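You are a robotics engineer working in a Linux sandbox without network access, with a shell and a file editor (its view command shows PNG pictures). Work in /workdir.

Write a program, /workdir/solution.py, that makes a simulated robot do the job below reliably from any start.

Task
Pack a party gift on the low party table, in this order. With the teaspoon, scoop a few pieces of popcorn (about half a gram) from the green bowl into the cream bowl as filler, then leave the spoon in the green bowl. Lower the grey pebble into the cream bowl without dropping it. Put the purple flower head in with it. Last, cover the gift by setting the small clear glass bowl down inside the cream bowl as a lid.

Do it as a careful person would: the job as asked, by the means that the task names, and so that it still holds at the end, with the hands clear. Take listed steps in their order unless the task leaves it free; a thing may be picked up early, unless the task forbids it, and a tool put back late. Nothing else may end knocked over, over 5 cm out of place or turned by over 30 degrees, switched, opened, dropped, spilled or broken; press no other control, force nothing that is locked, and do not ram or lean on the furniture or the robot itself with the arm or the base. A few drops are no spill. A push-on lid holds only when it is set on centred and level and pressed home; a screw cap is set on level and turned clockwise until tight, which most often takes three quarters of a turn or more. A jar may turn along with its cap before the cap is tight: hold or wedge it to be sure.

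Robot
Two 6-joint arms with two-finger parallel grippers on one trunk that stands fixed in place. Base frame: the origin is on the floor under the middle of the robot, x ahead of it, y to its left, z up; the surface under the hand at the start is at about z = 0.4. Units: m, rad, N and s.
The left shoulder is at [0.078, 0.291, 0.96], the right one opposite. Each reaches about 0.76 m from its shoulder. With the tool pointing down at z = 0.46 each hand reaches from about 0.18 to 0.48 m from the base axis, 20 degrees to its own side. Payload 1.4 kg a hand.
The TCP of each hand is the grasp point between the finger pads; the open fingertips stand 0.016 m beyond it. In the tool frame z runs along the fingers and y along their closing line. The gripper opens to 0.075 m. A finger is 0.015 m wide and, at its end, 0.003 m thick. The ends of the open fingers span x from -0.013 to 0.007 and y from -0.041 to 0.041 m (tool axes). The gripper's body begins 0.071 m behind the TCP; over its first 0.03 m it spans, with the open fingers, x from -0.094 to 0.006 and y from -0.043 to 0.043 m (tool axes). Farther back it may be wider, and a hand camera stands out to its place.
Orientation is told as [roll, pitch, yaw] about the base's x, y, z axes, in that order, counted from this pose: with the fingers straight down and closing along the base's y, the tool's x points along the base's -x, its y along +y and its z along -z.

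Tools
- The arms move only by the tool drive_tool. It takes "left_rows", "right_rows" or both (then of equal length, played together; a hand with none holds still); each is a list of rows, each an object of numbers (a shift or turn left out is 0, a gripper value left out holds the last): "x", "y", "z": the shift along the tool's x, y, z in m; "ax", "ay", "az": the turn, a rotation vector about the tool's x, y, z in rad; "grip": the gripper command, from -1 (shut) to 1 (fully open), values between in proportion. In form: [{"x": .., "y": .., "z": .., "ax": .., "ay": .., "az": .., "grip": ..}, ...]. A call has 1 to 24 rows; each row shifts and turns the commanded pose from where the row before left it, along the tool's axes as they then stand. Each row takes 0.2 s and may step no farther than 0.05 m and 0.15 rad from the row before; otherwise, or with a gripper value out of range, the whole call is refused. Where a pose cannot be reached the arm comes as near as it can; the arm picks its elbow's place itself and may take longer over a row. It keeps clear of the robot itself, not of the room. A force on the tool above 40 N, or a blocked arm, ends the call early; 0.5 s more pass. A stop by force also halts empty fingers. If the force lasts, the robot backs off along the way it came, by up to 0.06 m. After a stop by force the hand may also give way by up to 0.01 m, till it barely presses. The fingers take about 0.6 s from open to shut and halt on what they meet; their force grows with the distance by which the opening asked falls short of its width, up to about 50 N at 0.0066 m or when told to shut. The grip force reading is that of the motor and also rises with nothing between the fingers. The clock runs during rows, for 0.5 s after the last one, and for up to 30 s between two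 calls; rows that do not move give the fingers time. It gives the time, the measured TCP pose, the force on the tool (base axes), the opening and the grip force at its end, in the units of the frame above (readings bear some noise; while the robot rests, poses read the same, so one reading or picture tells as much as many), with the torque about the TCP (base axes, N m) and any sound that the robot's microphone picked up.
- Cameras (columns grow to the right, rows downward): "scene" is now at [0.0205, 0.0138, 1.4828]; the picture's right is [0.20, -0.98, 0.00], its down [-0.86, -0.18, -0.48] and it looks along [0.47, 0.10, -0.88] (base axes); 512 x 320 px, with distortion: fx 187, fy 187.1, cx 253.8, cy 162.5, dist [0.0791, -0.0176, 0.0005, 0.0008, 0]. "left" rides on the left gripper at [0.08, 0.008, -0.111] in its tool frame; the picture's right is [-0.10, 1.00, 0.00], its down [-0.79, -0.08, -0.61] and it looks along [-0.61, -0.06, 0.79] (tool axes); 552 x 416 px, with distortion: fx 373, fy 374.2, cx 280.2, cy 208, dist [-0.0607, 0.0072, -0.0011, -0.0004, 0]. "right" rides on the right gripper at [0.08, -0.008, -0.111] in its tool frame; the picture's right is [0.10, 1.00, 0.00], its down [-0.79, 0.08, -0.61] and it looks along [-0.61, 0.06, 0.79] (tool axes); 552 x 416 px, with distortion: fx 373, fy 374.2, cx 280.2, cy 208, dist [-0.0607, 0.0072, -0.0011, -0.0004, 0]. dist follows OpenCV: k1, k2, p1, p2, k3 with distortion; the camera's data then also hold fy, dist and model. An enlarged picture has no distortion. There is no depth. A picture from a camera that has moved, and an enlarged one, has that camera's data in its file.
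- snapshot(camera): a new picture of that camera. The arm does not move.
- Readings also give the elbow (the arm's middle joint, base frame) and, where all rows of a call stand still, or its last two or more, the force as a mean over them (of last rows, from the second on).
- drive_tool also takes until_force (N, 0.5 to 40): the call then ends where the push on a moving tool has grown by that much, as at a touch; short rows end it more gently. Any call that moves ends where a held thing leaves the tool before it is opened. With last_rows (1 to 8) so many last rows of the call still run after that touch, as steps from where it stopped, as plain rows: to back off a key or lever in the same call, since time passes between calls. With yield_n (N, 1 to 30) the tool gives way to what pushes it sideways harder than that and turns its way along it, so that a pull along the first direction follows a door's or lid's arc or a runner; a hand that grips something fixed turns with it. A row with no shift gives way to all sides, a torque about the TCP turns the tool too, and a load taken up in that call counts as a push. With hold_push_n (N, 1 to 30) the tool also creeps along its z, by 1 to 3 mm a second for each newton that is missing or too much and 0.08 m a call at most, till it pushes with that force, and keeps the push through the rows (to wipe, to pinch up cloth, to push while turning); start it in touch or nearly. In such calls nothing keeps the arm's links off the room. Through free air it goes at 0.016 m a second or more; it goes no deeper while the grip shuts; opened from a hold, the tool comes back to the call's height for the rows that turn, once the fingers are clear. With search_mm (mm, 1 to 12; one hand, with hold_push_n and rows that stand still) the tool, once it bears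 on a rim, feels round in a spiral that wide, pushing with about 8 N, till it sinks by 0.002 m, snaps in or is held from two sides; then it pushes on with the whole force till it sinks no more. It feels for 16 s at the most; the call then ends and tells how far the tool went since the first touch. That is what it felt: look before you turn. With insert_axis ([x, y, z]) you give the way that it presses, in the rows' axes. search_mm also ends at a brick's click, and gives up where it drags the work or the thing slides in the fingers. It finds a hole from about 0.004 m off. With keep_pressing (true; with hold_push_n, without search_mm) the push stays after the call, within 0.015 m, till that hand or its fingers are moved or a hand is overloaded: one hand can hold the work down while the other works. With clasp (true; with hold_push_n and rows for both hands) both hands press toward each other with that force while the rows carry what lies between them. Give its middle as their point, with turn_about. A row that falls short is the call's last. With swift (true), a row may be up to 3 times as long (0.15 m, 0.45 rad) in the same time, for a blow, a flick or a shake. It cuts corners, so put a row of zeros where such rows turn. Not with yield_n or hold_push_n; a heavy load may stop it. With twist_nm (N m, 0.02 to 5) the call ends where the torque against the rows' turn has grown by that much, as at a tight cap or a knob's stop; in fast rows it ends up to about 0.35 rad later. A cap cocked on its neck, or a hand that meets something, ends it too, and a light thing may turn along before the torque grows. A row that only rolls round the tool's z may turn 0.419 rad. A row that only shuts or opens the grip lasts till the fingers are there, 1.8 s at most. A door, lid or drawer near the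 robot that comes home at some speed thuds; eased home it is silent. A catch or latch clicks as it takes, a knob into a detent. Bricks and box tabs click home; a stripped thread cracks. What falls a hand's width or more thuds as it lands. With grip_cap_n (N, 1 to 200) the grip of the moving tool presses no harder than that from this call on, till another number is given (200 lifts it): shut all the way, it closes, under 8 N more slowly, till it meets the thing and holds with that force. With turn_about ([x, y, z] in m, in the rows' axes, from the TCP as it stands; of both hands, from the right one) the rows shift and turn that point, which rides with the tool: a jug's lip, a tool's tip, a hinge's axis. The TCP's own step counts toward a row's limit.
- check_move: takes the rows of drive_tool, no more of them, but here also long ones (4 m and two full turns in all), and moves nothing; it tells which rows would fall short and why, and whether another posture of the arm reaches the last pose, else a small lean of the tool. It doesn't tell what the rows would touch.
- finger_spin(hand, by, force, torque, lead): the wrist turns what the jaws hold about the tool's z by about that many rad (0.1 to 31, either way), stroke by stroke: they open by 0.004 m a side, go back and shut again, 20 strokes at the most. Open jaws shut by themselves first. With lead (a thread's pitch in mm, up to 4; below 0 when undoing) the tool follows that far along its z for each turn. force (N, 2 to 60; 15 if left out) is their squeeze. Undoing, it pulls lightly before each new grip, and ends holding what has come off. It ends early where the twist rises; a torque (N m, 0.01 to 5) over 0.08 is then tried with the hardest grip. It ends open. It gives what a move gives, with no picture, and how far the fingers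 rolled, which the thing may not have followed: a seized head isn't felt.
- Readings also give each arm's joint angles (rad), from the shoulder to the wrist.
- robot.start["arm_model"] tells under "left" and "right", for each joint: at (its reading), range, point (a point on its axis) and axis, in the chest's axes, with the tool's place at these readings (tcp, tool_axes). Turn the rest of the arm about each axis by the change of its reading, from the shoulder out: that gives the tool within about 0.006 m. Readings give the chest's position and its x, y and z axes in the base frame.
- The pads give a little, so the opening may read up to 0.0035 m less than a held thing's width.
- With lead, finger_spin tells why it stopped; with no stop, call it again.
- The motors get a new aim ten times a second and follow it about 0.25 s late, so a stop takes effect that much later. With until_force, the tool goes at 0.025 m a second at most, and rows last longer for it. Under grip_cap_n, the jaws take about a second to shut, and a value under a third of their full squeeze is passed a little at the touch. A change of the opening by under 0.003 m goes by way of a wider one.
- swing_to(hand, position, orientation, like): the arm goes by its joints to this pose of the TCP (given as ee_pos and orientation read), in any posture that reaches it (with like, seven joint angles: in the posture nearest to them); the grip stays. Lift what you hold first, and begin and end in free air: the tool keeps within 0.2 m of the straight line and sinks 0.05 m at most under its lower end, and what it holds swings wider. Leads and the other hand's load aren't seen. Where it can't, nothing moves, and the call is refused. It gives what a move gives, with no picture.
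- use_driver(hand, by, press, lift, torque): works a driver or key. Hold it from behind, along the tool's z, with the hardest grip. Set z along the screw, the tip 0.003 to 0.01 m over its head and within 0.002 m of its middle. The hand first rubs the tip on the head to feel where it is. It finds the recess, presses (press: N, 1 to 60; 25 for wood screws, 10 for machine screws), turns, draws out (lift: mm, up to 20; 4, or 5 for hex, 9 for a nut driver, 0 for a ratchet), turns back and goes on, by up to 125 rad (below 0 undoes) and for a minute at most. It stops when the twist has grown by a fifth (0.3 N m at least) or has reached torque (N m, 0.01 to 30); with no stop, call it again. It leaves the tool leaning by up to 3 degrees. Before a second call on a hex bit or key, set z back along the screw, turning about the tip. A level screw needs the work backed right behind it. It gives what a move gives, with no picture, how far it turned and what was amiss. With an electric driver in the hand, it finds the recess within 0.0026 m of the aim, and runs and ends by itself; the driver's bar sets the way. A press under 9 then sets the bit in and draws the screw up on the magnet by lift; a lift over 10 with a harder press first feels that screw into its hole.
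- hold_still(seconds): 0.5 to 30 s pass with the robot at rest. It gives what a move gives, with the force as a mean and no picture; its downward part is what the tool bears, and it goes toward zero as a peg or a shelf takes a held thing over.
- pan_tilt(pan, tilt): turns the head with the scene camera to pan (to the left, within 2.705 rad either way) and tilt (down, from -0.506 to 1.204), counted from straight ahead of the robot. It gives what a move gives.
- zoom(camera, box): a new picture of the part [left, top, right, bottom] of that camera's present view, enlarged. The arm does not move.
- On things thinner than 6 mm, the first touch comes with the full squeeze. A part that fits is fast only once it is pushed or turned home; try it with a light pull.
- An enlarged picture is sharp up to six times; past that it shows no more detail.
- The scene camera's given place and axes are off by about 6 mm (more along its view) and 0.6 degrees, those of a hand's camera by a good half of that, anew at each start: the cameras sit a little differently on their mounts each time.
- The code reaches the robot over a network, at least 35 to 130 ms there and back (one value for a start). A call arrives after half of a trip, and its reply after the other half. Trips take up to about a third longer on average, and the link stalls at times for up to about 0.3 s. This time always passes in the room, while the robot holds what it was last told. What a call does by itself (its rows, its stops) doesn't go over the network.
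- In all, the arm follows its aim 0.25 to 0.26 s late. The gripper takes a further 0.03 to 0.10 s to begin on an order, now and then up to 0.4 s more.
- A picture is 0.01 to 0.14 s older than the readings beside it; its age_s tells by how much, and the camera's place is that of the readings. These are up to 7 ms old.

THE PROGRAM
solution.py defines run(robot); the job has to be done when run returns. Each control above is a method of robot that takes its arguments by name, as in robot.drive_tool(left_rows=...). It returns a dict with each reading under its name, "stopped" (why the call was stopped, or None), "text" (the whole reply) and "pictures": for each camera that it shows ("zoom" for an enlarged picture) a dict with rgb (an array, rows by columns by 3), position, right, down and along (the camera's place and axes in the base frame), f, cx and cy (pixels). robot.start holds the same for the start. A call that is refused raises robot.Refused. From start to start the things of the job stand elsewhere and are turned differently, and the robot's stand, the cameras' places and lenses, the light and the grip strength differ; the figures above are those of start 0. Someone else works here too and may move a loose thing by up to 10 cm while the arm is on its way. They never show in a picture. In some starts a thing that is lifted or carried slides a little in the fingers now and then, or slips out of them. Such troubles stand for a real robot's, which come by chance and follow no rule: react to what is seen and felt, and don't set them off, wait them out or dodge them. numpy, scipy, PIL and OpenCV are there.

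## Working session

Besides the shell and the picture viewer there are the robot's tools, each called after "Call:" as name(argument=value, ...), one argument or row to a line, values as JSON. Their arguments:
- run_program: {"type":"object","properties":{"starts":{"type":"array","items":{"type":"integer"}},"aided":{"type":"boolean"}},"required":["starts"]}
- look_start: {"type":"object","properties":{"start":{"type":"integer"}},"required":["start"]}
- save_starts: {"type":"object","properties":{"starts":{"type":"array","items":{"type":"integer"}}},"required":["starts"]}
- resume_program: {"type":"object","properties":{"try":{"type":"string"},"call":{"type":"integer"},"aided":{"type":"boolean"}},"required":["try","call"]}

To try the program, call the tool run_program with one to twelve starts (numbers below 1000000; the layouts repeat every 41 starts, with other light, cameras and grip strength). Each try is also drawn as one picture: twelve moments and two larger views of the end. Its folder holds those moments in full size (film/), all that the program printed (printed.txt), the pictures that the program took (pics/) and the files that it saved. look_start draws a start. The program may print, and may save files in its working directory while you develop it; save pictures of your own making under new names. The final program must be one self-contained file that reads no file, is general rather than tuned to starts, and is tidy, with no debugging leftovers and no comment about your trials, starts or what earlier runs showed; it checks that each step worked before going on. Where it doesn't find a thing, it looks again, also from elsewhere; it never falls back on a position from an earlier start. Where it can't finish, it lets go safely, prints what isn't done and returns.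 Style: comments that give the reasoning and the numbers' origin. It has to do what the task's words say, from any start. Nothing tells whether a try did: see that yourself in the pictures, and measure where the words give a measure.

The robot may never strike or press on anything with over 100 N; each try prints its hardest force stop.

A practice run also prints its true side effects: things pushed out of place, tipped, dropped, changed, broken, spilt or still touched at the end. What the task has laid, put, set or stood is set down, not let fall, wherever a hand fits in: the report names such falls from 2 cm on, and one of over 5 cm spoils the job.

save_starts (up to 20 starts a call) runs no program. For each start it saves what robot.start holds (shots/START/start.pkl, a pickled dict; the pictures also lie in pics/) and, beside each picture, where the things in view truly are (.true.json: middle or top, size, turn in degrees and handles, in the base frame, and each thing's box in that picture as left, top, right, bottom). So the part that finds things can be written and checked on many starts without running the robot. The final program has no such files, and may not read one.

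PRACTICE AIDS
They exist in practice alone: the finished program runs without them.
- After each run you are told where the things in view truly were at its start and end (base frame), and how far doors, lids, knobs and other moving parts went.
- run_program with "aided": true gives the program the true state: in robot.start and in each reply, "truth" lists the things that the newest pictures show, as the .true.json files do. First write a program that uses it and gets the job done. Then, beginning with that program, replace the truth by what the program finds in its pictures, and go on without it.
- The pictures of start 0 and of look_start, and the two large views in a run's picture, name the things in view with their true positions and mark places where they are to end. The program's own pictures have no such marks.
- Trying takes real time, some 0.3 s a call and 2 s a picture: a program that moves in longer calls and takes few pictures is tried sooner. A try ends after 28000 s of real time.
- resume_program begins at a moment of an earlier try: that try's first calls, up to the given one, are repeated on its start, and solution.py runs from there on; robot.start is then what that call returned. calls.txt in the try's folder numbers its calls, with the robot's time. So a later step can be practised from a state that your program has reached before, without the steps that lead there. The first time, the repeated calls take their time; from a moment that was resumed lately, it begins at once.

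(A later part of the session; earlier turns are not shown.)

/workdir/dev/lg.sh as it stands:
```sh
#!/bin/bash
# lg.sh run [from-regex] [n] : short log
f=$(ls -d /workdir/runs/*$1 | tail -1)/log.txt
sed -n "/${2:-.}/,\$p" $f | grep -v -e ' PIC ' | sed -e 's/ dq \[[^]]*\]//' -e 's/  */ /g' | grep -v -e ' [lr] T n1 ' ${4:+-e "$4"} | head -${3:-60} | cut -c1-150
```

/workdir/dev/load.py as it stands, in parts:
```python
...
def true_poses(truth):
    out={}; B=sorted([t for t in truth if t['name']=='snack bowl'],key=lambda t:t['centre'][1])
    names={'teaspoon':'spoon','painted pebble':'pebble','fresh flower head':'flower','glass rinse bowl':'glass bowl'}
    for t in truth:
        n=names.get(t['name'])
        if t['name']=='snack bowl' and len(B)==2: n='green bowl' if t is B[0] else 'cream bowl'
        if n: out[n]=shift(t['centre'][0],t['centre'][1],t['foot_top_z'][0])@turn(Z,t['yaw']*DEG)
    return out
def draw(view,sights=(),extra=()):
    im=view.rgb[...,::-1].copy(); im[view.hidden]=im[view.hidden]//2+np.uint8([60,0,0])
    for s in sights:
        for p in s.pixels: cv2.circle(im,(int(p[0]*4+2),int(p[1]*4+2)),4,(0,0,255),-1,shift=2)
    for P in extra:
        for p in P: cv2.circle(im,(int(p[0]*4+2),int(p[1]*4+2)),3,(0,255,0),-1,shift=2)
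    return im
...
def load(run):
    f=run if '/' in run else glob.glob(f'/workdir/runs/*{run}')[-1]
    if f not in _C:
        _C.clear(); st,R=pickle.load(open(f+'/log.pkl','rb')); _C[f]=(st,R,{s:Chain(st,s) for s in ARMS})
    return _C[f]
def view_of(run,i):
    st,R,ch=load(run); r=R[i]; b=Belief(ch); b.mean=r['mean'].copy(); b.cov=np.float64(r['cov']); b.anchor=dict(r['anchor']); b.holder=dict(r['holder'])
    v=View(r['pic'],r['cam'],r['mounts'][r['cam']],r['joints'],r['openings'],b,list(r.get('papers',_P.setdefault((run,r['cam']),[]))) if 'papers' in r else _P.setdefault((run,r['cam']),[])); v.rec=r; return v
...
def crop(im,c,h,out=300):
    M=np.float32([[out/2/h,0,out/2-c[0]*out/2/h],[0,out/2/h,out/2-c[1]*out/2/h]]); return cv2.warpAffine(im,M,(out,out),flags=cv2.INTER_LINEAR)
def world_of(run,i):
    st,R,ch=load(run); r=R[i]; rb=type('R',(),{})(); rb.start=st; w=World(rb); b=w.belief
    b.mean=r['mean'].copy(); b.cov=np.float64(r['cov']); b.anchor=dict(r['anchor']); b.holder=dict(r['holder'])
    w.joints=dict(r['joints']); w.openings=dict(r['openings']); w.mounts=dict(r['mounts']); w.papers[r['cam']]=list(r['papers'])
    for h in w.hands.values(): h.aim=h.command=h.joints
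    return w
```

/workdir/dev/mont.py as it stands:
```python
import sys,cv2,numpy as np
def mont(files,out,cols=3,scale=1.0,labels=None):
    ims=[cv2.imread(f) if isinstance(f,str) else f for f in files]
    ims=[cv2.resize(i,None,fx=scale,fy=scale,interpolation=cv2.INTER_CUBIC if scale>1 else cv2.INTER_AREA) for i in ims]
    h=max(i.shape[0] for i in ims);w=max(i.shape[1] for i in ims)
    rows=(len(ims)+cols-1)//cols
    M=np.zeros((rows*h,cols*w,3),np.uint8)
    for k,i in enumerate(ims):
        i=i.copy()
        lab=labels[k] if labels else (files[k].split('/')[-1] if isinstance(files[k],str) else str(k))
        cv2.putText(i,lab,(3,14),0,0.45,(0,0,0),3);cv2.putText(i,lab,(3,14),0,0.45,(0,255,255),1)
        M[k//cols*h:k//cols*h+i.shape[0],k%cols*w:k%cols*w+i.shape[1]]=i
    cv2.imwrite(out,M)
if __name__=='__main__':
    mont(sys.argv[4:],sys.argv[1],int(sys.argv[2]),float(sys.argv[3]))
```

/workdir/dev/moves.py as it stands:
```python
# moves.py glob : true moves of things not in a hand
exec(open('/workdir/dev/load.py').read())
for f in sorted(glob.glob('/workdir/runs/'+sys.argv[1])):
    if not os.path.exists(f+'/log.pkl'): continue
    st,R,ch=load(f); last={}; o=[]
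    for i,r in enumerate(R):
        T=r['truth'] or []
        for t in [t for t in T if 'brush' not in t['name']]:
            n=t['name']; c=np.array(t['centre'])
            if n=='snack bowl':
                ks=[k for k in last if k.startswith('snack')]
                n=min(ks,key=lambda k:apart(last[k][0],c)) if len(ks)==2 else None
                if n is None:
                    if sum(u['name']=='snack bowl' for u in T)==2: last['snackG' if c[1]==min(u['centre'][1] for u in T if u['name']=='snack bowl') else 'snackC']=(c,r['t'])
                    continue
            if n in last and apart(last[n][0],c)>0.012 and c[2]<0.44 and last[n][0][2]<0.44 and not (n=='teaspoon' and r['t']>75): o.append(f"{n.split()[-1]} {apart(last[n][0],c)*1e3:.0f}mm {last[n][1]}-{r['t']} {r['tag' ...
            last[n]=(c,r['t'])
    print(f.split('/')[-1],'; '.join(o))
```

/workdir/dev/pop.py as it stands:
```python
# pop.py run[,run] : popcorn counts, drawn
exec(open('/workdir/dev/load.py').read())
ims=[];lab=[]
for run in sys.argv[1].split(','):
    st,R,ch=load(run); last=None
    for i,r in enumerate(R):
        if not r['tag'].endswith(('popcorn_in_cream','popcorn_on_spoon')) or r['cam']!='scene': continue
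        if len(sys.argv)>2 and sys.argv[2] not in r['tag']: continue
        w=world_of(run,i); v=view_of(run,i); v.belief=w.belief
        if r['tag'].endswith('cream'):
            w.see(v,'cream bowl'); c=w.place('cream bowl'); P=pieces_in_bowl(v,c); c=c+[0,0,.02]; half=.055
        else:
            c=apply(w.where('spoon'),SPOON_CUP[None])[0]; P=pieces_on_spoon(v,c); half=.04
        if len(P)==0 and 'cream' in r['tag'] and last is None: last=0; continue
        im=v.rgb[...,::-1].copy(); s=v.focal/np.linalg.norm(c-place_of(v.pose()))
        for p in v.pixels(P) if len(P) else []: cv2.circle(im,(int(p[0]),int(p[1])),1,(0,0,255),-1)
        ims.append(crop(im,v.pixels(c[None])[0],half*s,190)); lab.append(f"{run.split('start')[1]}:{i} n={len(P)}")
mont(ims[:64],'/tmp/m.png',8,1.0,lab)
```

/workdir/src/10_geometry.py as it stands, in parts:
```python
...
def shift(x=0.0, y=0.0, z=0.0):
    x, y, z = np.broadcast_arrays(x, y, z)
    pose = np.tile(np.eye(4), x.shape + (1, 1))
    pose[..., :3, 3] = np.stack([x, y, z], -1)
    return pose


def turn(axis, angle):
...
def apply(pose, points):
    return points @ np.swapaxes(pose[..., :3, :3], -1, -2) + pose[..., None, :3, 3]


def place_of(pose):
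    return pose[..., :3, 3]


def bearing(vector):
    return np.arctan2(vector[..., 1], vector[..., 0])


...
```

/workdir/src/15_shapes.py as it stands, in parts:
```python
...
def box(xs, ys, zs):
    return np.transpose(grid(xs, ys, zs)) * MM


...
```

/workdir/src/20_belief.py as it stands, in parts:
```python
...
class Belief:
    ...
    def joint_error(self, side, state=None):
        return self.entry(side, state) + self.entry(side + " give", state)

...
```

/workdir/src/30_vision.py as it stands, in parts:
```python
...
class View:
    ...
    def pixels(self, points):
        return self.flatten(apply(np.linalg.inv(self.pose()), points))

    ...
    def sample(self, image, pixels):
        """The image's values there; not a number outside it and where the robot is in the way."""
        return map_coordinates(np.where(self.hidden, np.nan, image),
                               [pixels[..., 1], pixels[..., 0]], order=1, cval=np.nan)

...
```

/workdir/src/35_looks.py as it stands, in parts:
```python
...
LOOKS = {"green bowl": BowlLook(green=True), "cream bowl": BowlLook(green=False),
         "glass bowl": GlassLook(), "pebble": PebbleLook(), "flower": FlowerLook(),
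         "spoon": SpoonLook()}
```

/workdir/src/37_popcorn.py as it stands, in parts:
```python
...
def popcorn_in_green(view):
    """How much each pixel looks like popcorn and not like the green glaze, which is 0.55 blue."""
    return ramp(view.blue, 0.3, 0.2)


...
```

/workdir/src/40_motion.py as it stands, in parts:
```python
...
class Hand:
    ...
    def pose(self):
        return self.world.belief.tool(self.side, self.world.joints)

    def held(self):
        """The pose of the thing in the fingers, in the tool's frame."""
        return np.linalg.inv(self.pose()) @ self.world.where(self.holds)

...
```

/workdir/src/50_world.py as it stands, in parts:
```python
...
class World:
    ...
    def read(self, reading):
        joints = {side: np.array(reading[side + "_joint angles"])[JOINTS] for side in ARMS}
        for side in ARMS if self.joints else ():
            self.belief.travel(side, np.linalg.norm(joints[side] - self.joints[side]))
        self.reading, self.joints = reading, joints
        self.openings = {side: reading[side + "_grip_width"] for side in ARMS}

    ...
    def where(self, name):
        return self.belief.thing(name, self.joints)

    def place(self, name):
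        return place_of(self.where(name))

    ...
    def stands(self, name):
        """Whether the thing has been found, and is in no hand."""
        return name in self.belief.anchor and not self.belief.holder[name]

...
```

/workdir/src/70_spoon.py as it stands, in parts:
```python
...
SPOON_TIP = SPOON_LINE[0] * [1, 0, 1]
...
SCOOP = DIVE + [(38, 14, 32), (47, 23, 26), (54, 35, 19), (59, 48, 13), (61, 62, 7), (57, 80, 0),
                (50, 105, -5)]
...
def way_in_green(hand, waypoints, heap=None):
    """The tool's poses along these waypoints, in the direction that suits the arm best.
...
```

```bash
cd /workdir; cat > dev/lane.py <<'E'
exec(open('/workdir/dev/load.py').read())
import re
ims=[];lab=[]
for run in sys.argv[1:]:
    st,R,ch=load(run); log=open(glob.glob(f'/workdir/runs/*{run}')[-1]+'/log.txt').read()
    S=[int(x) for x in re.findall(r'COUNT popcorn_on_spoon (\d+)',log)]; k=0; out=[]
    for i,r in enumerate(R):
        if r['cam']=='scene' and r['tag'].endswith('scoop_popcorn'):
            j=next((j for j in range(i,len(R)) if R[j]['tag'].endswith('popcorn_on_spoon')),None)
            if j is None or k>=len(S): break
            jj=max(q for q in range(i,j) if R[q]['tag'].endswith('look_at_hold'))
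            w=world_of(run,jj); heap=view_of(run,i); heap.belief=w.belief; h=w.hands['right']
            way=way_in_green(h,SCOOP,heap); sp=way@h.held(); tip=apply(sp,SPOON_TIP[None])[:,0]
            bowl=w.place('green bowl'); hd=bearing(tip[5]-tip[1]); lane=shift(tip[1,0]+8e-3*np.cos(hd),tip[1,1]+8e-3*np.sin(hd),bowl[2])@turn(Z,hd)
            sw=apply(lane,box(range(0,41,4),range(-10,11,4),[15])); f=np.nan_to_num(heap.sample(popcorn_in_green(heap),heap.pixels(sw))).mean()
            out.append('%.2f:%d'%(f,S[k]))
            im=draw(heap,extra=[heap.pixels(sw)]); ims.append(crop(im,heap.pixels(bowl[None]+[0,0,.02])[0],.07*heap.focal/np.linalg.norm(bowl-place_of(heap.pose())),190)); lab.append(run.split('start')[1]+' '+out[-1]); k+=1
    print(run,*out)
mont(ims[:48],'/tmp/m.png',8,1.0,lab)
E
python dev/lane.py 026_start10 026_start13 026_start14 026_start15 026_start17 026_start18 026_start4 026_start6 026_start7
```

```text
026_start10 1.00:3 0.85:3 0.87:5 0.90:4 0.87:4 0.77:5 0.86:4 0.77:4 0.78:5 0.77:4 0.78:5 0.85:5 0.87:4 0.65:4 0.81:2
026_start13 0.97:4
026_start14 1.00:3 0.84:2
026_start15 0.98:5
026_start17 1.00:3
026_start18 0.95:1 0.93:3
026_start4 0.98:4
026_start6 1.00:3 0.83:2
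026_start7 1.00:2 0.75:1 0.92:2
```

View /tmp/m.png

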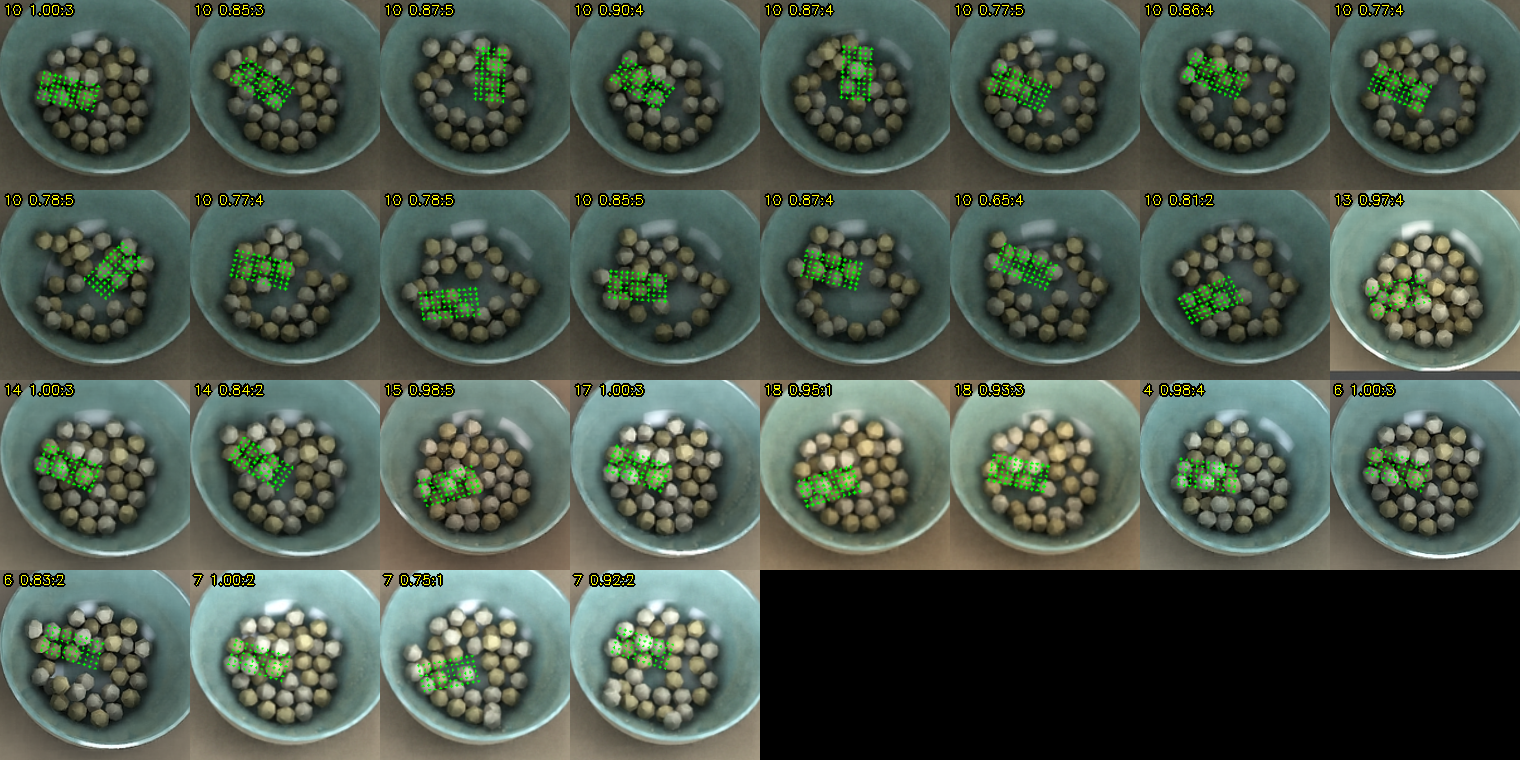

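```bash
cd /workdir; python dev/pop.py 026_start10,026_start14,026_start17,026_start18,026_start7 
```

```text
(no output)
```

View /tmp/m.png

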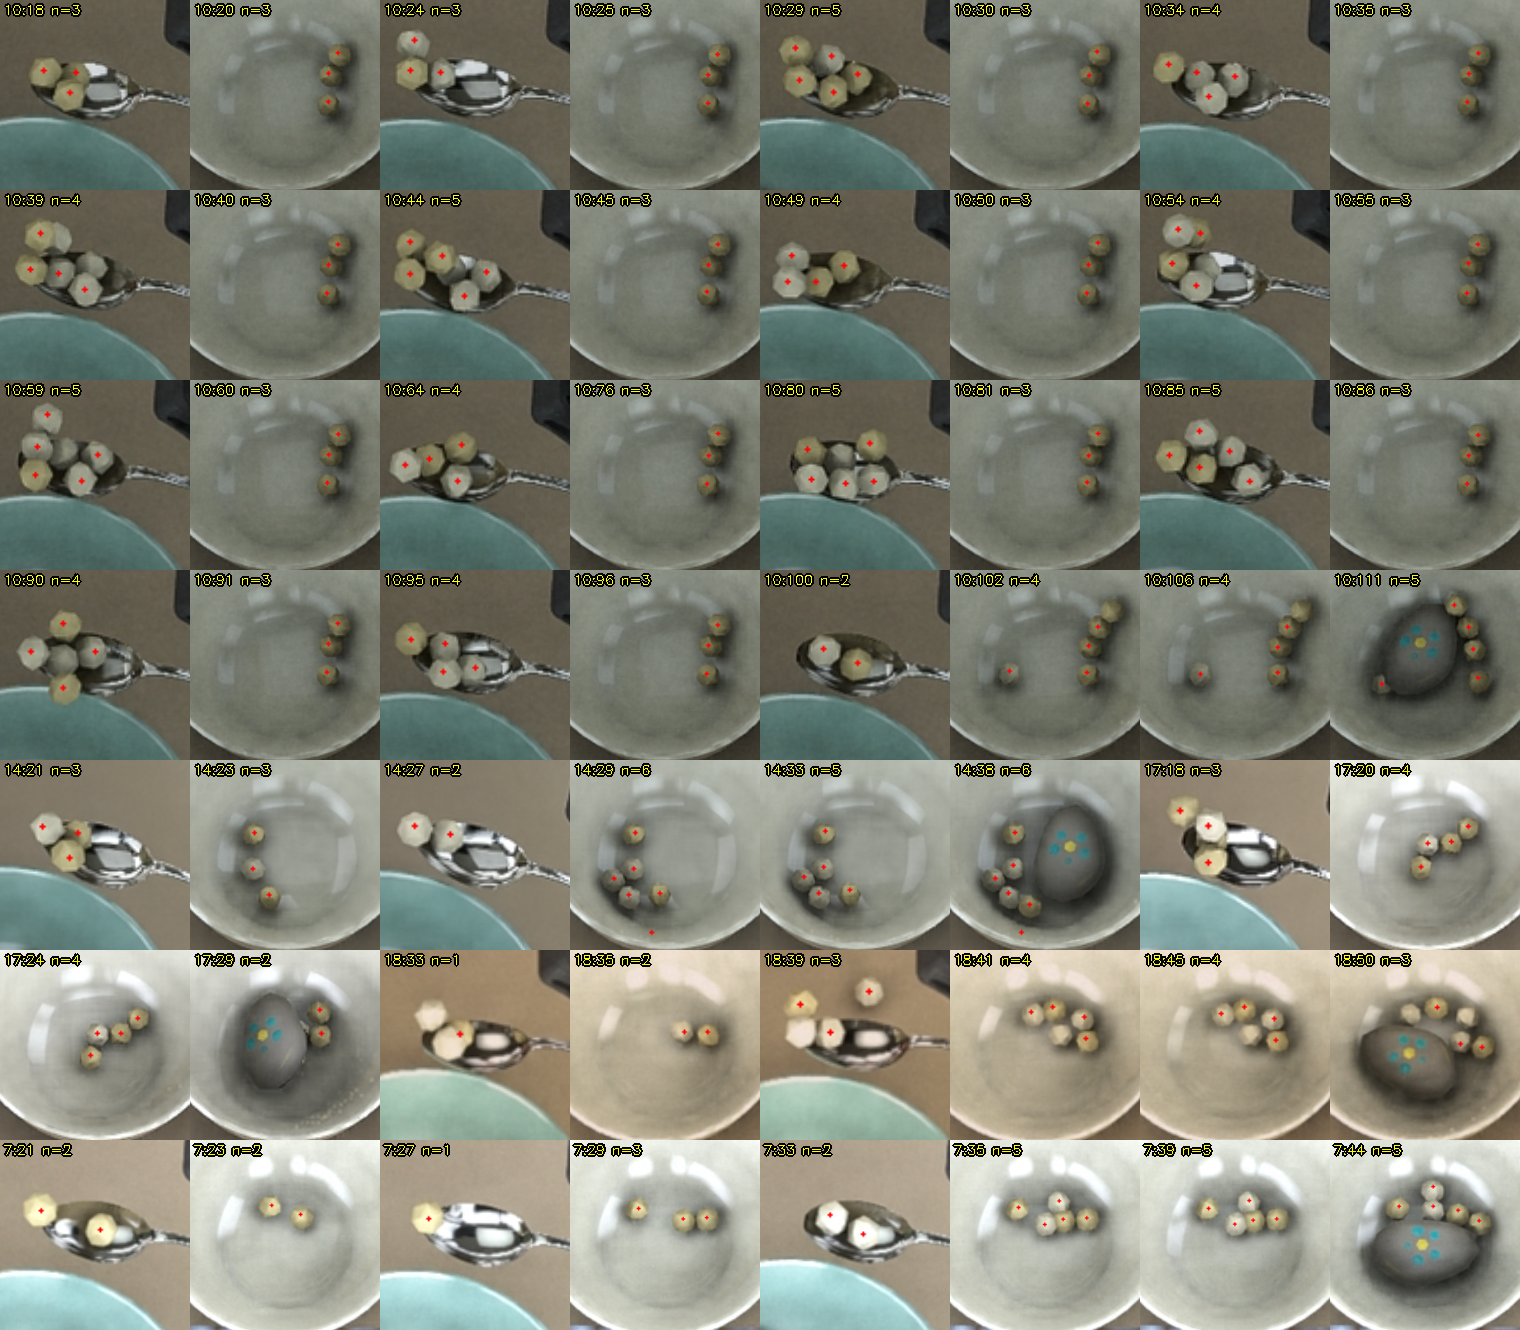

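```bash
cd /workdir; dev/lg.sh 026_start17 'put_flower' 60 'learn' | cut -c1-170 | head -70; cat dev/sheet.py | head -20; python dev/sheet.py 026_start17 'flower|glass|END|is_in' 5 0.55
```

```text
 161.3 >> put_flower
 161.3 >> is_in_cream flower
 165.6 l n17 at [329.1 460. 699.1] err [-0.2 -0.4 -1. ] F [ 4.9 2.2 -2.1] w 49.8
 165.6 >> popcorn_in_cream
 165.6 COUNT popcorn_in_cream 2
 165.6 >> take_flower
 165.6 >> inspect flower
 168.8 l n11 at [500.6 250.2 517.8] err [ 1.1 -1.3 1. ] F [ 5.9 0.7 -2.8] w 49.8
 170.4 l grip 68 cap 200 -> 67.6 0.1
 173.1 l n10 at [505.8 251.4 465.6] err [-2.5 1. -1.8] F [-1.6 -0.3 0.5] w 67.6
 173.1 >> has_stayed flower
 174.5 l n3 at [502.6 244.3 443. ] err [ 0.3 -0.5 1. ] F [-7. 1.6 7.8] w 67.6
 176.3 l n6 at [506.9 248. 422.8] err [-0.7 -1.2 -0.4] F [-6.6 0. 7.6] w 67.6
 181.6 TOUCH True tip -3.1 
 182.3 l n1 at [507. 249. 414.7] err [-1.7 -0.1 -1.8] F [-2.1 -1.1 -1.4] w 67.6
 184.7 l grip 0 cap 4 -> 46.0 8.2
 186.4 l n5 at [515.1 249. 431.2] err [ 0.5 -0. 0. ] F [ 9.5 -2. -10.5] w 46.0
 186.4 >> over_cream
 186.4 >> flower_place
 186.4 PLAN flower r 30 tilt 24 z 36 [ -7.8 -29. 36.6]
 191.5 l n22 at [438.9 -42.9 518.5] err [-2.2 2.7 -1.9] F [ 1.3 0.2 -0.3] w 46.0
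 191.5 >> has_stayed cream bowl
 191.5 HELD flower true-believed [ 4.5 -5.5 -3.9] yaw -118.0 -78 tilt 24 23 w 46.0
 191.5 >> flower_place
 191.5 PLAN flower r 30 tilt 24 z 36 [ -7.8 -29. 36.8]
 193.9 l n7 at [444.2 -49.3 470.2] err [ 3.1 -2.7 2.6] F [ 0.8 1. -0.8] w 46.0
 195.3 l n4 at [440.5 -45.6 466.8] err [-0.6 0.5 -0.9] F [ 3.7 -2.9 -4.6] w 46.0
 196.7 l n4 at [443.5 -45.6 451. ] err [ 2.4 0.7 -1.6] F [-10. 5.4 11. ] w 46.0
 196.7 >> let_go
 198.6 l grip 56 cap 200 -> 56.1 0.2
 201.1 l n10 at [439.4 -34. 498.6] err [-2.1 0.2 -0.5] F [ 4.9 -4.1 -5.3] w 56.1
 201.1 >> is_in_cream flower
 201.1 >> inspect flower
 203.5 l n9 at [417.3 -29.1 519.6] err [0.1 0.6 2. ] F [-6.1 6.2 4.1] w 56.1
 203.5 >> set_lid
 203.5 >> take_glass
 203.5 >> inspect glass bowl
 205.8 l n6 at [474.8 145. 548.2] err [-1.5 0.7 -1.6] F [ 1.5 -0.9 -0.5] w 56.1
 207.0 l grip 28 cap 200 -> 27.9 0.0
 210.8 l n16 at [430.8 160.8 490.7] err [ 1.4 -0.4 2.1] F [-0.8 0.4 4.3] w 27.9
 210.8 >> has_stayed glass bowl
 212.3 l n4 at [416. 159.2 457.3] err [ 2.8 -2.5 0.2] F [0.7 1. 3.2] w 27.9
 213.5 l n3 at [409.7 164.4 455. ] err [-2.9 2.3 -1.9] F [ 0.8 0.1 -0.5] w 27.9
 214.7 l n3 at [414.8 162.2 457.9] err [2.1 0.2 1.1] F [-0.5 -0.3 -5.3] w 27.9
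 215.6 l n2 at [411.8 158.6 456.5] err [-0.9 -3.5 -0.3] F [0.9 0.2 2. ] w 27.9
 217.2 l n5 at [421.2 162. 439.9] err [-0.8 2.6 0.5] F [-1. 0.7 3.7] w 27.9
 218.2 l grip 0 cap 200 -> 2.7 54.2
 219.3 l n3 at [413. 164.7 443.2] err [-9.3 3.6 -6.3] F [ 0.5 0.5 -4.9] w 2.7
 219.3 >> over_cream
 222.7 l n14 at [399.5 18.3 530.2] err [0.8 3. 0.6] F [-1.5 1.9 4.4] w 2.7
 222.7 >> has_stayed cream bowl
 222.7 HELD glass bowl true-believed [ 4.2 -1.7 1.5] yaw 160.0 -20 tilt 6 0 w 2.7
 224.6 l n5 at [398.7 13.9 492.6] err [ 0.8 -2.1 0.9] F [-1.7 1.6 3.3] w 2.7
 225.5 l n2 at [399.6 16.2 492.2] err [ 1.7 -0. 0.6] F [ 0.8 -2.2 -1.1] w 2.7
 226.5 l n2 at [396.7 15.9 491.1] err [-1.2 -0.3 -0.6] F [0.2 1.6 2. ] w 2.7
 227.8 l n4 at [406.2 11.4 485.2] err [ 8.4 -4.7 8.7] F [-2.3 0.7 5.3] w 2.7
 230.1 TOUCH True tip 67.1 load 45.6
 230.1 >> let_go
 231.1 l grip 12 cap 200 -> 11.8 0.8
 233.6 l n10 at [397.6 16. 522.5] err [-2.9 1.3 -5.3] F [ 1.5 -0.3 -4. ] w 11.8
# sheet.py run tagregex cols scale [cam]
exec(open('/workdir/dev/load.py').read())
import re
ims=[];lab=[]
for run in sys.argv[1].split(','):
    st,R,ch=load(run)
    for i,r in enumerate(R):
        if re.fullmatch(sys.argv[2],r['tag']) and (len(sys.argv)<6 or r['cam'] in sys.argv[5]): ims.append(r['pic']['rgb'][...,::-1].copy()); lab.append(f"{run.split('start')[1]}:{i} {r['tag']}")
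mont(ims[:48],'/tmp/m.png',int(sys.argv[3]),float(sys.argv[4]),lab)
```

View /tmp/m.png

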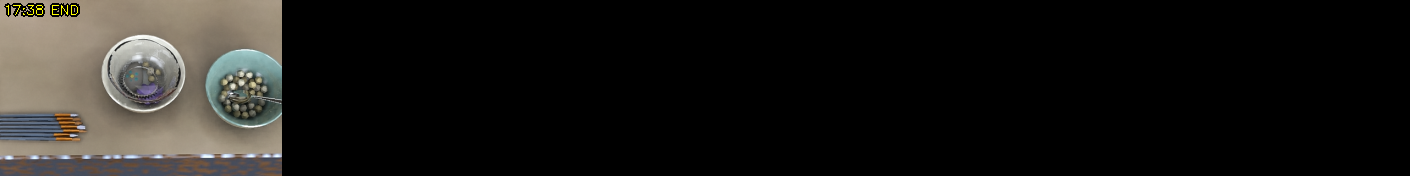

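```bash
cd /workdir; python - <<'E'
exec(open('/workdir/dev/load.py').read())
ims=[];lab=[]
for run in ['026_start17','026_start15']:
    st,R,ch=load(run)
    i0=max(i for i,r in enumerate(R) if r['tag'].startswith('take_flower'))
    for i,r in enumerate(R):
        if i>i0 and (r['cam']=='left' or r['tag']=='END') and 'search' not in r['tag']:
            t=[t for t in r['truth'] or [] if 'flower' in t['name']]
            ims.append(r['pic']['rgb'][...,::-1].copy()); lab.append(f"{run[9:]}:{i} {r['tag'][-22:]} "+(f"t{t[0]['tilt']} z{t[0]['centre'][2]}" if t else ''))
mont(ims[:20],'/tmp/m.png',5,0.58,lab)
E
```

```text
(no output)
```

View /tmp/m.png

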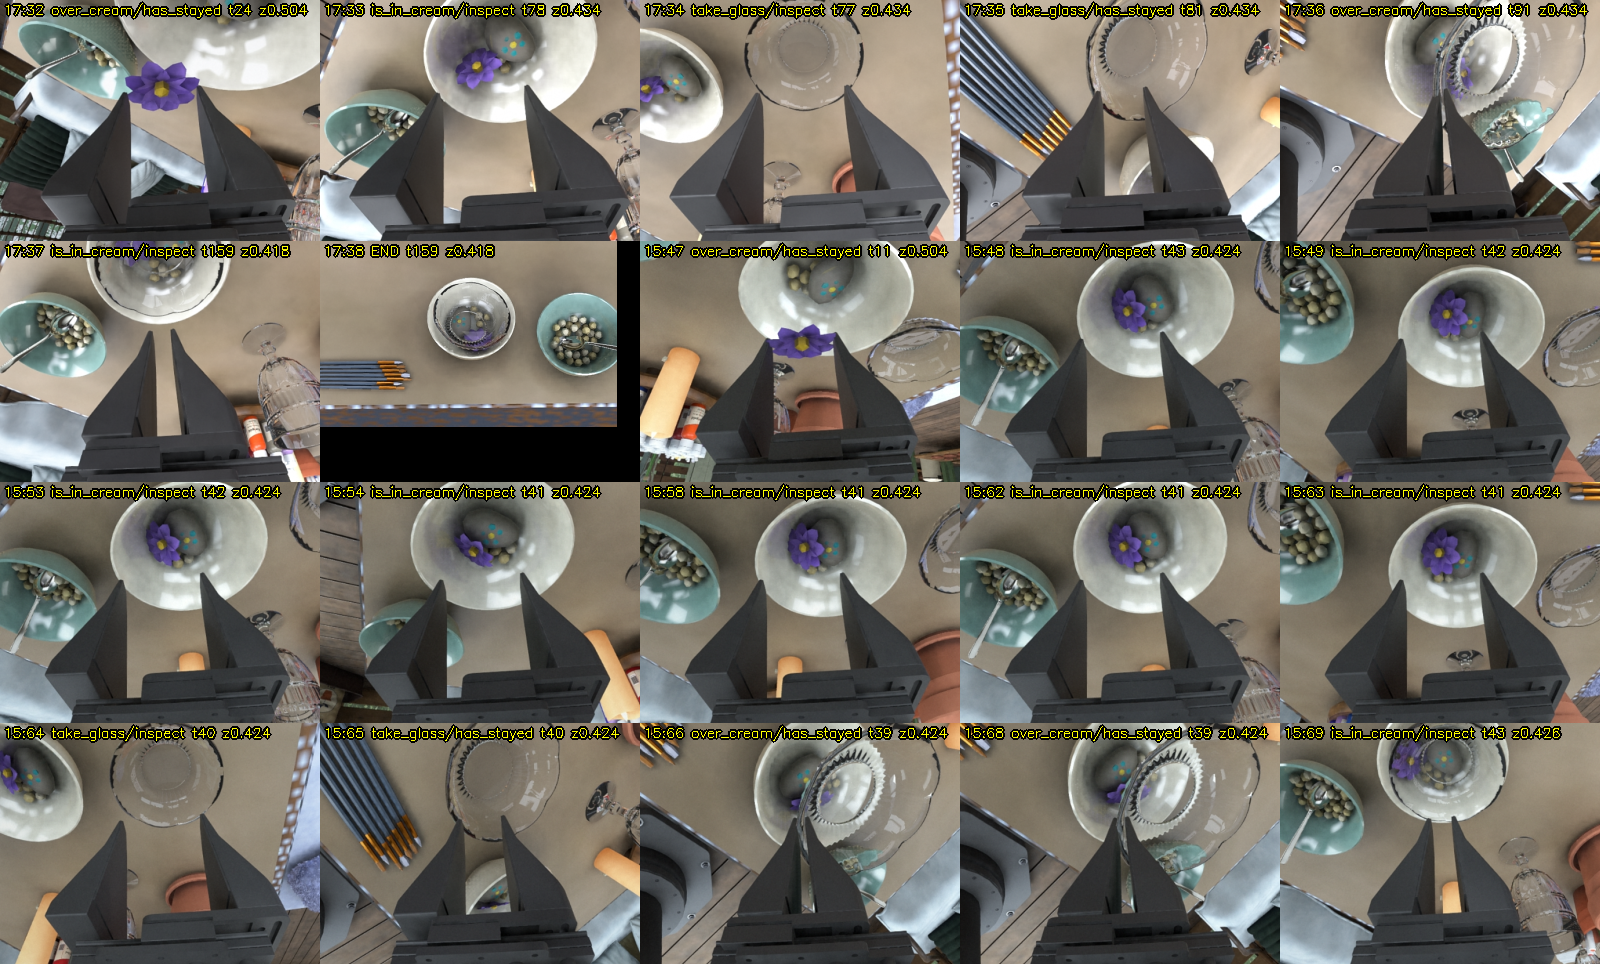

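```bash
cd /workdir; dev/lg.sh 026_start14 'set_lid' 45 'cream bowl ok|green bowl ok' | cut -c1-150; echo; dev/lg.sh 026_start4 'set_lid' 32 'cream bowl ok|green bowl ok' | cut -c1-150; python dev/moves.py '026_start4'; python dev/moves.py '026_start14'; cat dev/lg.sh
```

```text
 372.7 >> set_lid
 372.7 >> take_glass
 372.7 >> inspect glass bowl
 374.6 l n4 at [433. 113.3 552.4] err [ 5.1 -2.6 1.7] F [ 7.9 -5.2 -7.3] w 55.7
 374.6 learn cream bowl REJ shown 0.81 share 1.00 d [ 0. -0. 0.] [-0. -0. -0.] -> [462.2 -18.9 399.7] -0
 374.6 learn cream bowl REJ shown 0.81 share 1.00 d [-0. -0. 0.] [-0. 0. 0.] -> [426.3 6.1 400. ] -0
 374.6 learn glass bowl ok shown 0.51 share 0.81 d [-26.6 1.5 -0.6] [-0. 0.1 17.2] -> [410.5 123.7 400. ] -8
 375.9 l grip 28 cap 200 -> 27.7 0.1
 379.2 l n13 at [346. 130.2 488.7] err [-4.9 0.7 -0.7] F [-0.1 -0.4 3.7] w 27.7
 379.2 >> has_stayed glass bowl
 379.2 learn cream bowl ok shown 0.44 share 1.00 d [ 30.3 -24.6 -3.5] [ 0.5 0.5 -0.4] -> [459.8 -21.8 400. ] -0
 379.2 learn glass bowl REJ shown 0.67 share 0.81 d [ 0. -0. 0.] [0. 0. 0.] -> [411.2 123.2 400. ] -8
 379.2 learn glass bowl ok shown 0.67 share 0.81 d [-0.6 -0.8 1.4] [ 0.5 -0.2 -1.3] -> [435.8 107.2 400.1] -1
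 379.2 NOT STAYED
 379.2 TROUBLE take_glass the glass bowl is not where it was
 379.2 TROUBLE set_lid the glass bowl is not where it was
 379.2 >> recover
 383.1 l n4 at [347.3 127.4 537.8] err [-0.1 0.7 -0.3] F [-0.5 0.7 -1.2] w 27.7
 383.1 >> set_lid
 383.1 >> take_glass
 383.1 >> inspect glass bowl
 385.9 l n11 at [428.9 115.8 552.8] err [2. 1.8 3. ] F [-5.9 3.2 5.2] w 27.7
 385.9 learn cream bowl ok shown 0.59 share 1.00 d [ 2.2 3.5 -1.1] [0.2 0. 1.1] -> [459.1 -20. 399.9] 1
 385.9 learn glass bowl REJ shown 0.66 share 0.86 d [-0. 0. 0.] [ 0. 0. -0.] -> [436.5 108.6 400.1] -1
 387.1 l grip 28 cap 200 -> 27.7 0.1
 390.9 l n15 at [378.8 138.6 488.5] err [-2.8 0.5 -0.4] F [-0.2 0.1 4.7] w 27.7
 390.9 >> has_stayed glass bowl
 390.9 learn cream bowl ok shown 0.64 share 1.00 d [-1.4 3. -2.6] [0.3 0.3 0.3] -> [459.2 -19.5 399.9] 1
 390.9 learn glass bowl REJ shown 0.58 share 0.74 d [-0. -0. 0.] [-0. 0. 0.] -> [436.4 109.1 400.1] -1
 392.8 l n4 at [373.5 138.7 456.6] err [ 0.4 -2.8 -0.2] F [ 0.9 -0.1 3.1] w 27.7
 393.8 l n2 at [371.6 141.8 455. ] err [-1.5 0.7 -2. ] F [-0.6 -1.3 1.2] w 27.7
 394.9 l n2 at [374.3 141.3 457.7] err [1. 0.1 0.8] F [-0.4 0.8 -2.7] w 27.7
 396.7 l n6 at [383.3 136.9 439. ] err [ 1.9 -0.2 -0. ] F [-1.3 -0.9 4.9] w 27.7
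 397.7 l grip 0 cap 200 -> 5.3 60.2
 398.9 l n3 at [372.3 144. 442. ] err [-8.5 5.7 -6.1] F [-0.5 -0.9 -6.8] w 5.3
 398.9 >> over_cream
 402.2 l n13 at [418.5 24.3 531.2] err [-0.2 0.9 2.5] F [-1.2 1.6 2.2] w 5.3
 402.2 >> has_stayed cream bowl
 402.2 HELD glass bowl true-believed [0.2 1.7 2.7] yaw 131.0 -20 tilt 5 0 w 5.3
 402.2 learn green bowl ok shown 0.63 share 0.76 d [-3.3 -3.5 0.9] [-0.1 -0.3 -0.4] -> [ 410.9 -204.4 400.3] 1
 402.2 learn cream bowl REJ shown 0.54 share 0.79 d [0. 0. 0.] [ 0. 0. -0.] -> [459.8 -18.2 399.9] 1
 404.1 l n5 at [418.5 23.6 491. ] err [-0.7 -0.3 -0.6] F [-2.3 1.9 3.4] w 5.3
 405.5 l n4 at [420.3 23.6 476.9] err [ 0.9 -0.5 0.3] F [-2.9 1.3 4.8] w 5.3
 410.4 TOUCH True tip 51.9 load 29.8
 410.4 >> let_go

 324.2 >> set_lid
 324.2 >> take_glass
 324.2 >> inspect glass bowl
 327.0 l n9 at [508.8 286. 555.4] err [ 6.5 -4.3 5.7] F [-5.2 -0.2 2.7] w 57.4
 327.0 learn glass bowl ok shown 0.76 share 0.91 d [-0.8 -5.5 2.4] [-0. -0.3 -9.7] -> [510.2 284.2 400.1] 0
 328.2 l grip 28 cap 200 -> 28.4 0.1
 331.9 l n16 at [445.8 287.2 486.5] err [-5.8 1.9 -4.4] F [-1.2 0.7 4.1] w 28.4
 331.9 >> has_stayed glass bowl
 331.9 learn glass bowl ok shown 0.66 share 1.00 d [1.6 1.9 0.2] [-0. -0.1 1. ] -> [511.1 285.1 400.1] 1
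 333.3 l n3 at [440.8 285.8 458.5] err [ 0.4 -0.8 1.6] F [-0.5 0.1 4. ] w 28.4
 334.3 l n2 at [440.7 288.2 456.7] err [ 0.4 1.6 -0.1] F [0.7 0. 0.9] w 28.4
 336.0 l n5 at [448.6 286.2 439. ] err [-1.1 -0.3 -0.3] F [-0.9 -0.6 3.5] w 28.4
 336.9 l grip 0 cap 200 -> 0.0 37.7
 337.9 l grip 28 cap 200 -> 27.9 0.0
 337.9 TROUBLE take_glass the fingers missed the glass bowl
 337.9 TROUBLE set_lid the fingers missed the glass bowl
 337.9 >> recover
 341.3 l n4 at [448.4 286.7 488.7] err [0.1 0.4 0.4] F [ 1.2 -1. -5.2] w 27.9
 341.3 >> set_lid
 341.3 >> take_glass
 341.3 >> inspect glass bowl
 344.9 l n15 at [499.8 286.7 550.9] err [-0.1 -0.4 1.2] F [-6.6 -0.5 5.1] w 27.9
 344.9 learn glass bowl REJ shown 0.47 share 0.76 d [ 0. 0. -0.] [-0. 0. 0.] -> [511.1 285.1 400.1] 1
 344.9 learn glass bowl ok shown 0.47 share 0.76 d [0. 0.1 3. ] [-0. -0.3 3.9] -> [454.7 286. 400.1] 4
 346.8 l n5 at [444.7 280. 547.8] err [-1.1 -0.8 -3. ] F [ 2.4 -1.1 -1.4] w 27.9
 346.8 learn glass bowl ok shown 0.78 share 0.94 d [ 1.9 -1.7 1.6] [ 0. -0.4 -6.6] -> [453.4 285. 400.2] -3
 347.7 l grip 28 cap 200 -> 27.9 0.0
 354.5 l n15 at [396.7 276.7 490.9] err [ 1. 1.6 -0. ] F [-1. -0.1 3.6] w 27.9
 354.5 >> has_stayed glass bowl
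 354.5 learn glass bowl ok shown 0.63 share 0.99 d [-0.1 2.6 1.2] [-0. -0.1 1.8] -> [453.1 286. 400.2] -1
 356.0 l n4 at [384.9 274.4 456.7] err [ 1.6 -0.1 -0.4] F [-0.6 -0.1 3.1] w 27.9
 357.0 l n2 at [380.4 275. 457.8] err [-2.7 0.5 0.8] F [-1.1 1. -3.7] w 27.9
026_start4 teaspoon 97mm 39.7-74.3 take_spoon/inspect; head 61mm 237.0-269.5 take_flower/make_way; bowl 56mm 331.9-344.9 take_glass/inspect
026_start14 teaspoon 30mm 45.5-73.6 take_spoon/inspect; head 48mm 261.7-298.8 take_flower/make_way
#!/bin/bash
# lg.sh run [from-regex] [n] : short log
f=$(ls -d /workdir/runs/*$1 | tail -1)/log.txt
sed -n "/${2:-.}/,\$p" $f | grep -v -e ' PIC ' | sed -e 's/ dq \[[^]]*\]//' -e 's/  */ /g' | grep -v -e ' [lr] T n1 ' ${4:+-e "$4"} | head -${3:-60} | cut -c1-150
```

```bash
cd /workdir; awk '$1>352 && $1<376' runs/026_start14/log.txt | cut -c1-170 | grep -v ' T n1'; python - <<'E'
exec(open('/workdir/dev/load.py').read())
run='026_start14'; st,R,ch=load(run); ims=[];lab=[]
for i,r in enumerate(R):
    if 360<r['t']<403 and r['cam']=='left':
        w=world_of(run,i); v=view_of(run,i); T=true_poses(r['truth'])
        ex=[v.pixels(apply(w.where(n),LOOKS[n].points)) for n in ('cream bowl','glass bowl') if w.stands(n)]
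        ims.append(draw(v,extra=ex)); lab.append(f"{i} {r['t']:.0f} age {r['pic'].get('age_s')}")
        print(i,r['t'],{n:np.round(place_of(T[n])*1e3) for n in T if 'bowl' in n},np.round(w.belief.joint_error('left')*1e3))
mont(ims,'/tmp/m.png',4,0.7,lab)
E
```

```text
 353.6 l   n9 at [463.1  12.8 517.4] err [1.2 0.2 2.1] dq [ -2 -20  40 -33   0   1] F [-10.3   6.5   7.2] w 55.7
 353.6 PIC 48 left is_in_cream/inspect
 353.6   learn green bowl ok shown 0.39 share 1.00 d [-1.4  0.2 -0.8] [ 0.   0.1 -0. ] -> [ 409.9 -202.4  400.2] 1
 353.6   learn cream bowl ok shown 0.56 share 0.97 d [ 0.2  0.  -0.7] [-0.2  0.1 -0.4] -> [460.8 -16.8 399.8] 1
 356.2 l   n4 at [452.6  -9.6 514.5] err [-0.9 -1.7 -0.6] dq [  3  12 -24  16  -1   2] F [-7.6  6.8  5.3] w 55.7
 356.2 PIC 49 left is_in_cream/inspect
 356.2   learn cream bowl ok shown 0.52 share 0.99 d [-2.2 -2.2 -1.8] [-0.1  0.1 -0.4] -> [461.  -17.1 399.8] 0
 356.2 >> search flower
 360.9 l   n18 at [328.9 457.7 696.7] err [-1.9 -1.  -2. ] dq [ 2  3  7 -8  5  4] F [ 2.8  0.1 -1.2] w 55.7
 361.8 r   n1 at [ 329.9 -460.5  700.3] err [-0.1 -0.5  0.3] dq [ 1  0 -2  2  4 -2] F [-2.3  1.7  2.1] w 21.6
 361.8 PIC 50 scene inspect/search
 361.8 PIC 51 scene inspect/search
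 361.8 PIC 52 scene inspect/search
 365.3 l   n12 at [438.5 123.3 610.2] err [ 0.4 -2.9  4.6] dq [  3 -16  12  -5  -5   9] F [-7.2  3.3  5.3] w 55.7
 365.3 PIC 53 left inspect/search
 365.3   learn flower ok shown 0.66 share 0.86 d [-17.4   6.7   2.1] [-24.9  15.7  -5.4] -> [474.5  -4.  406.7] -9
 368.6 l   n12 at [329.2 465.  700.8] err [-0.7  5.3  0.8] dq [ -9   3 -11   9   6 -22] F [ 2.8  1.1 -2.7] w 55.7
 372.7 l   n17 at [459.8  13.8 521.8] err [ 7.5 -0.4  1.2] dq [ -9  38 -90  46  -3   2] F [-2.2  1.9  1.6] w 55.7
 372.7 PIC 54 left is_in_cream/inspect
 372.7   learn green bowl ok shown 0.31 share 1.00 d [ 6.4 -3.2  5.2] [-0.4 -0.5  0.3] -> [ 410.4 -203.3  400.2] 1
 372.7   learn cream bowl ok shown 0.70 share 0.98 d [ 2.3 -2.9 -2.2] [-0.3 -0.4 -0.8] -> [462.2 -18.9 399.7] -0
 372.7   learn flower ok shown 1.00 share 1.00 d [-3.1 -3.   6.5] [-2.2  7.1  0.5] -> [474.1  -4.6 414.4] -12
 372.7 >> set_lid
 372.7 >> take_glass
 372.7 >> inspect glass bowl
 374.6 l   n4 at [433.  113.3 552.4] err [ 5.1 -2.6  1.7] dq [  1   8 -32  19   2  -7] F [ 7.9 -5.2 -7.3] w 55.7
 374.6 PIC 55 left take_glass/inspect
 374.6   learn cream bowl REJ shown 0.81 share 1.00 d [ 0. -0.  0.] [-0. -0. -0.] -> [462.2 -18.9 399.7] -0
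 374.6   learn cream bowl REJ shown 0.81 share 1.00 d [-0. -0.  0.] [-0.  0.  0.] -> [426.3   6.1 400. ] -0
 374.6   learn glass bowl ok shown 0.51 share 0.81 d [-26.6   1.5  -0.6] [-0.   0.1 17.2] -> [410.5 123.7 400. ] -8
 375.9 l grip 28 cap 200 -> 27.7 0.1
53 365.3 {'green bowl': array([ 419., -206.,  400.]), 'cream bowl': array([471., -21., 400.]), 'glass bowl': array([453., 104., 400.])} [-14.  19. -15.  68.  24.  46.]
54 372.7 {'green bowl': array([ 419., -206.,  400.]), 'cream bowl': array([471., -21., 400.]), 'glass bowl': array([453., 104., 400.])} [-14.  20. -15.  67.  24.  46.]
55 374.6 {'green bowl': array([ 419., -206.,  400.]), 'cream bowl': array([471., -21., 400.]), 'glass bowl': array([453., 104., 400.])} [-12.  27. -25.  79.  25.  46.]
56 379.2 {'green bowl': array([ 419., -206.,  400.]), 'cream bowl': array([471., -21., 400.]), 'glass bowl': array([453., 104., 400.])} [-12.  26. -29.  75.  25.  47.]
57 385.9 {'green bowl': array([ 419., -206.,  400.]), 'cream bowl': array([471., -21., 400.]), 'glass bowl': array([453., 104., 400.])} [-12.  26. -30.  73.  21.  47.]
58 390.9 {'green bowl': array([ 419., -206.,  400.]), 'cream bowl': array([471., -21., 400.]), 'glass bowl': array([453., 104., 400.])} [-12.  26. -30.  74.  22.  47.]
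59 402.2 {'green bowl': array([ 419., -206.,  400.]), 'cream bowl': array([470., -23., 400.]), 'glass bowl': array([472., -22., 487.])} [-12.  24. -29.  72.  20.  46.]
```

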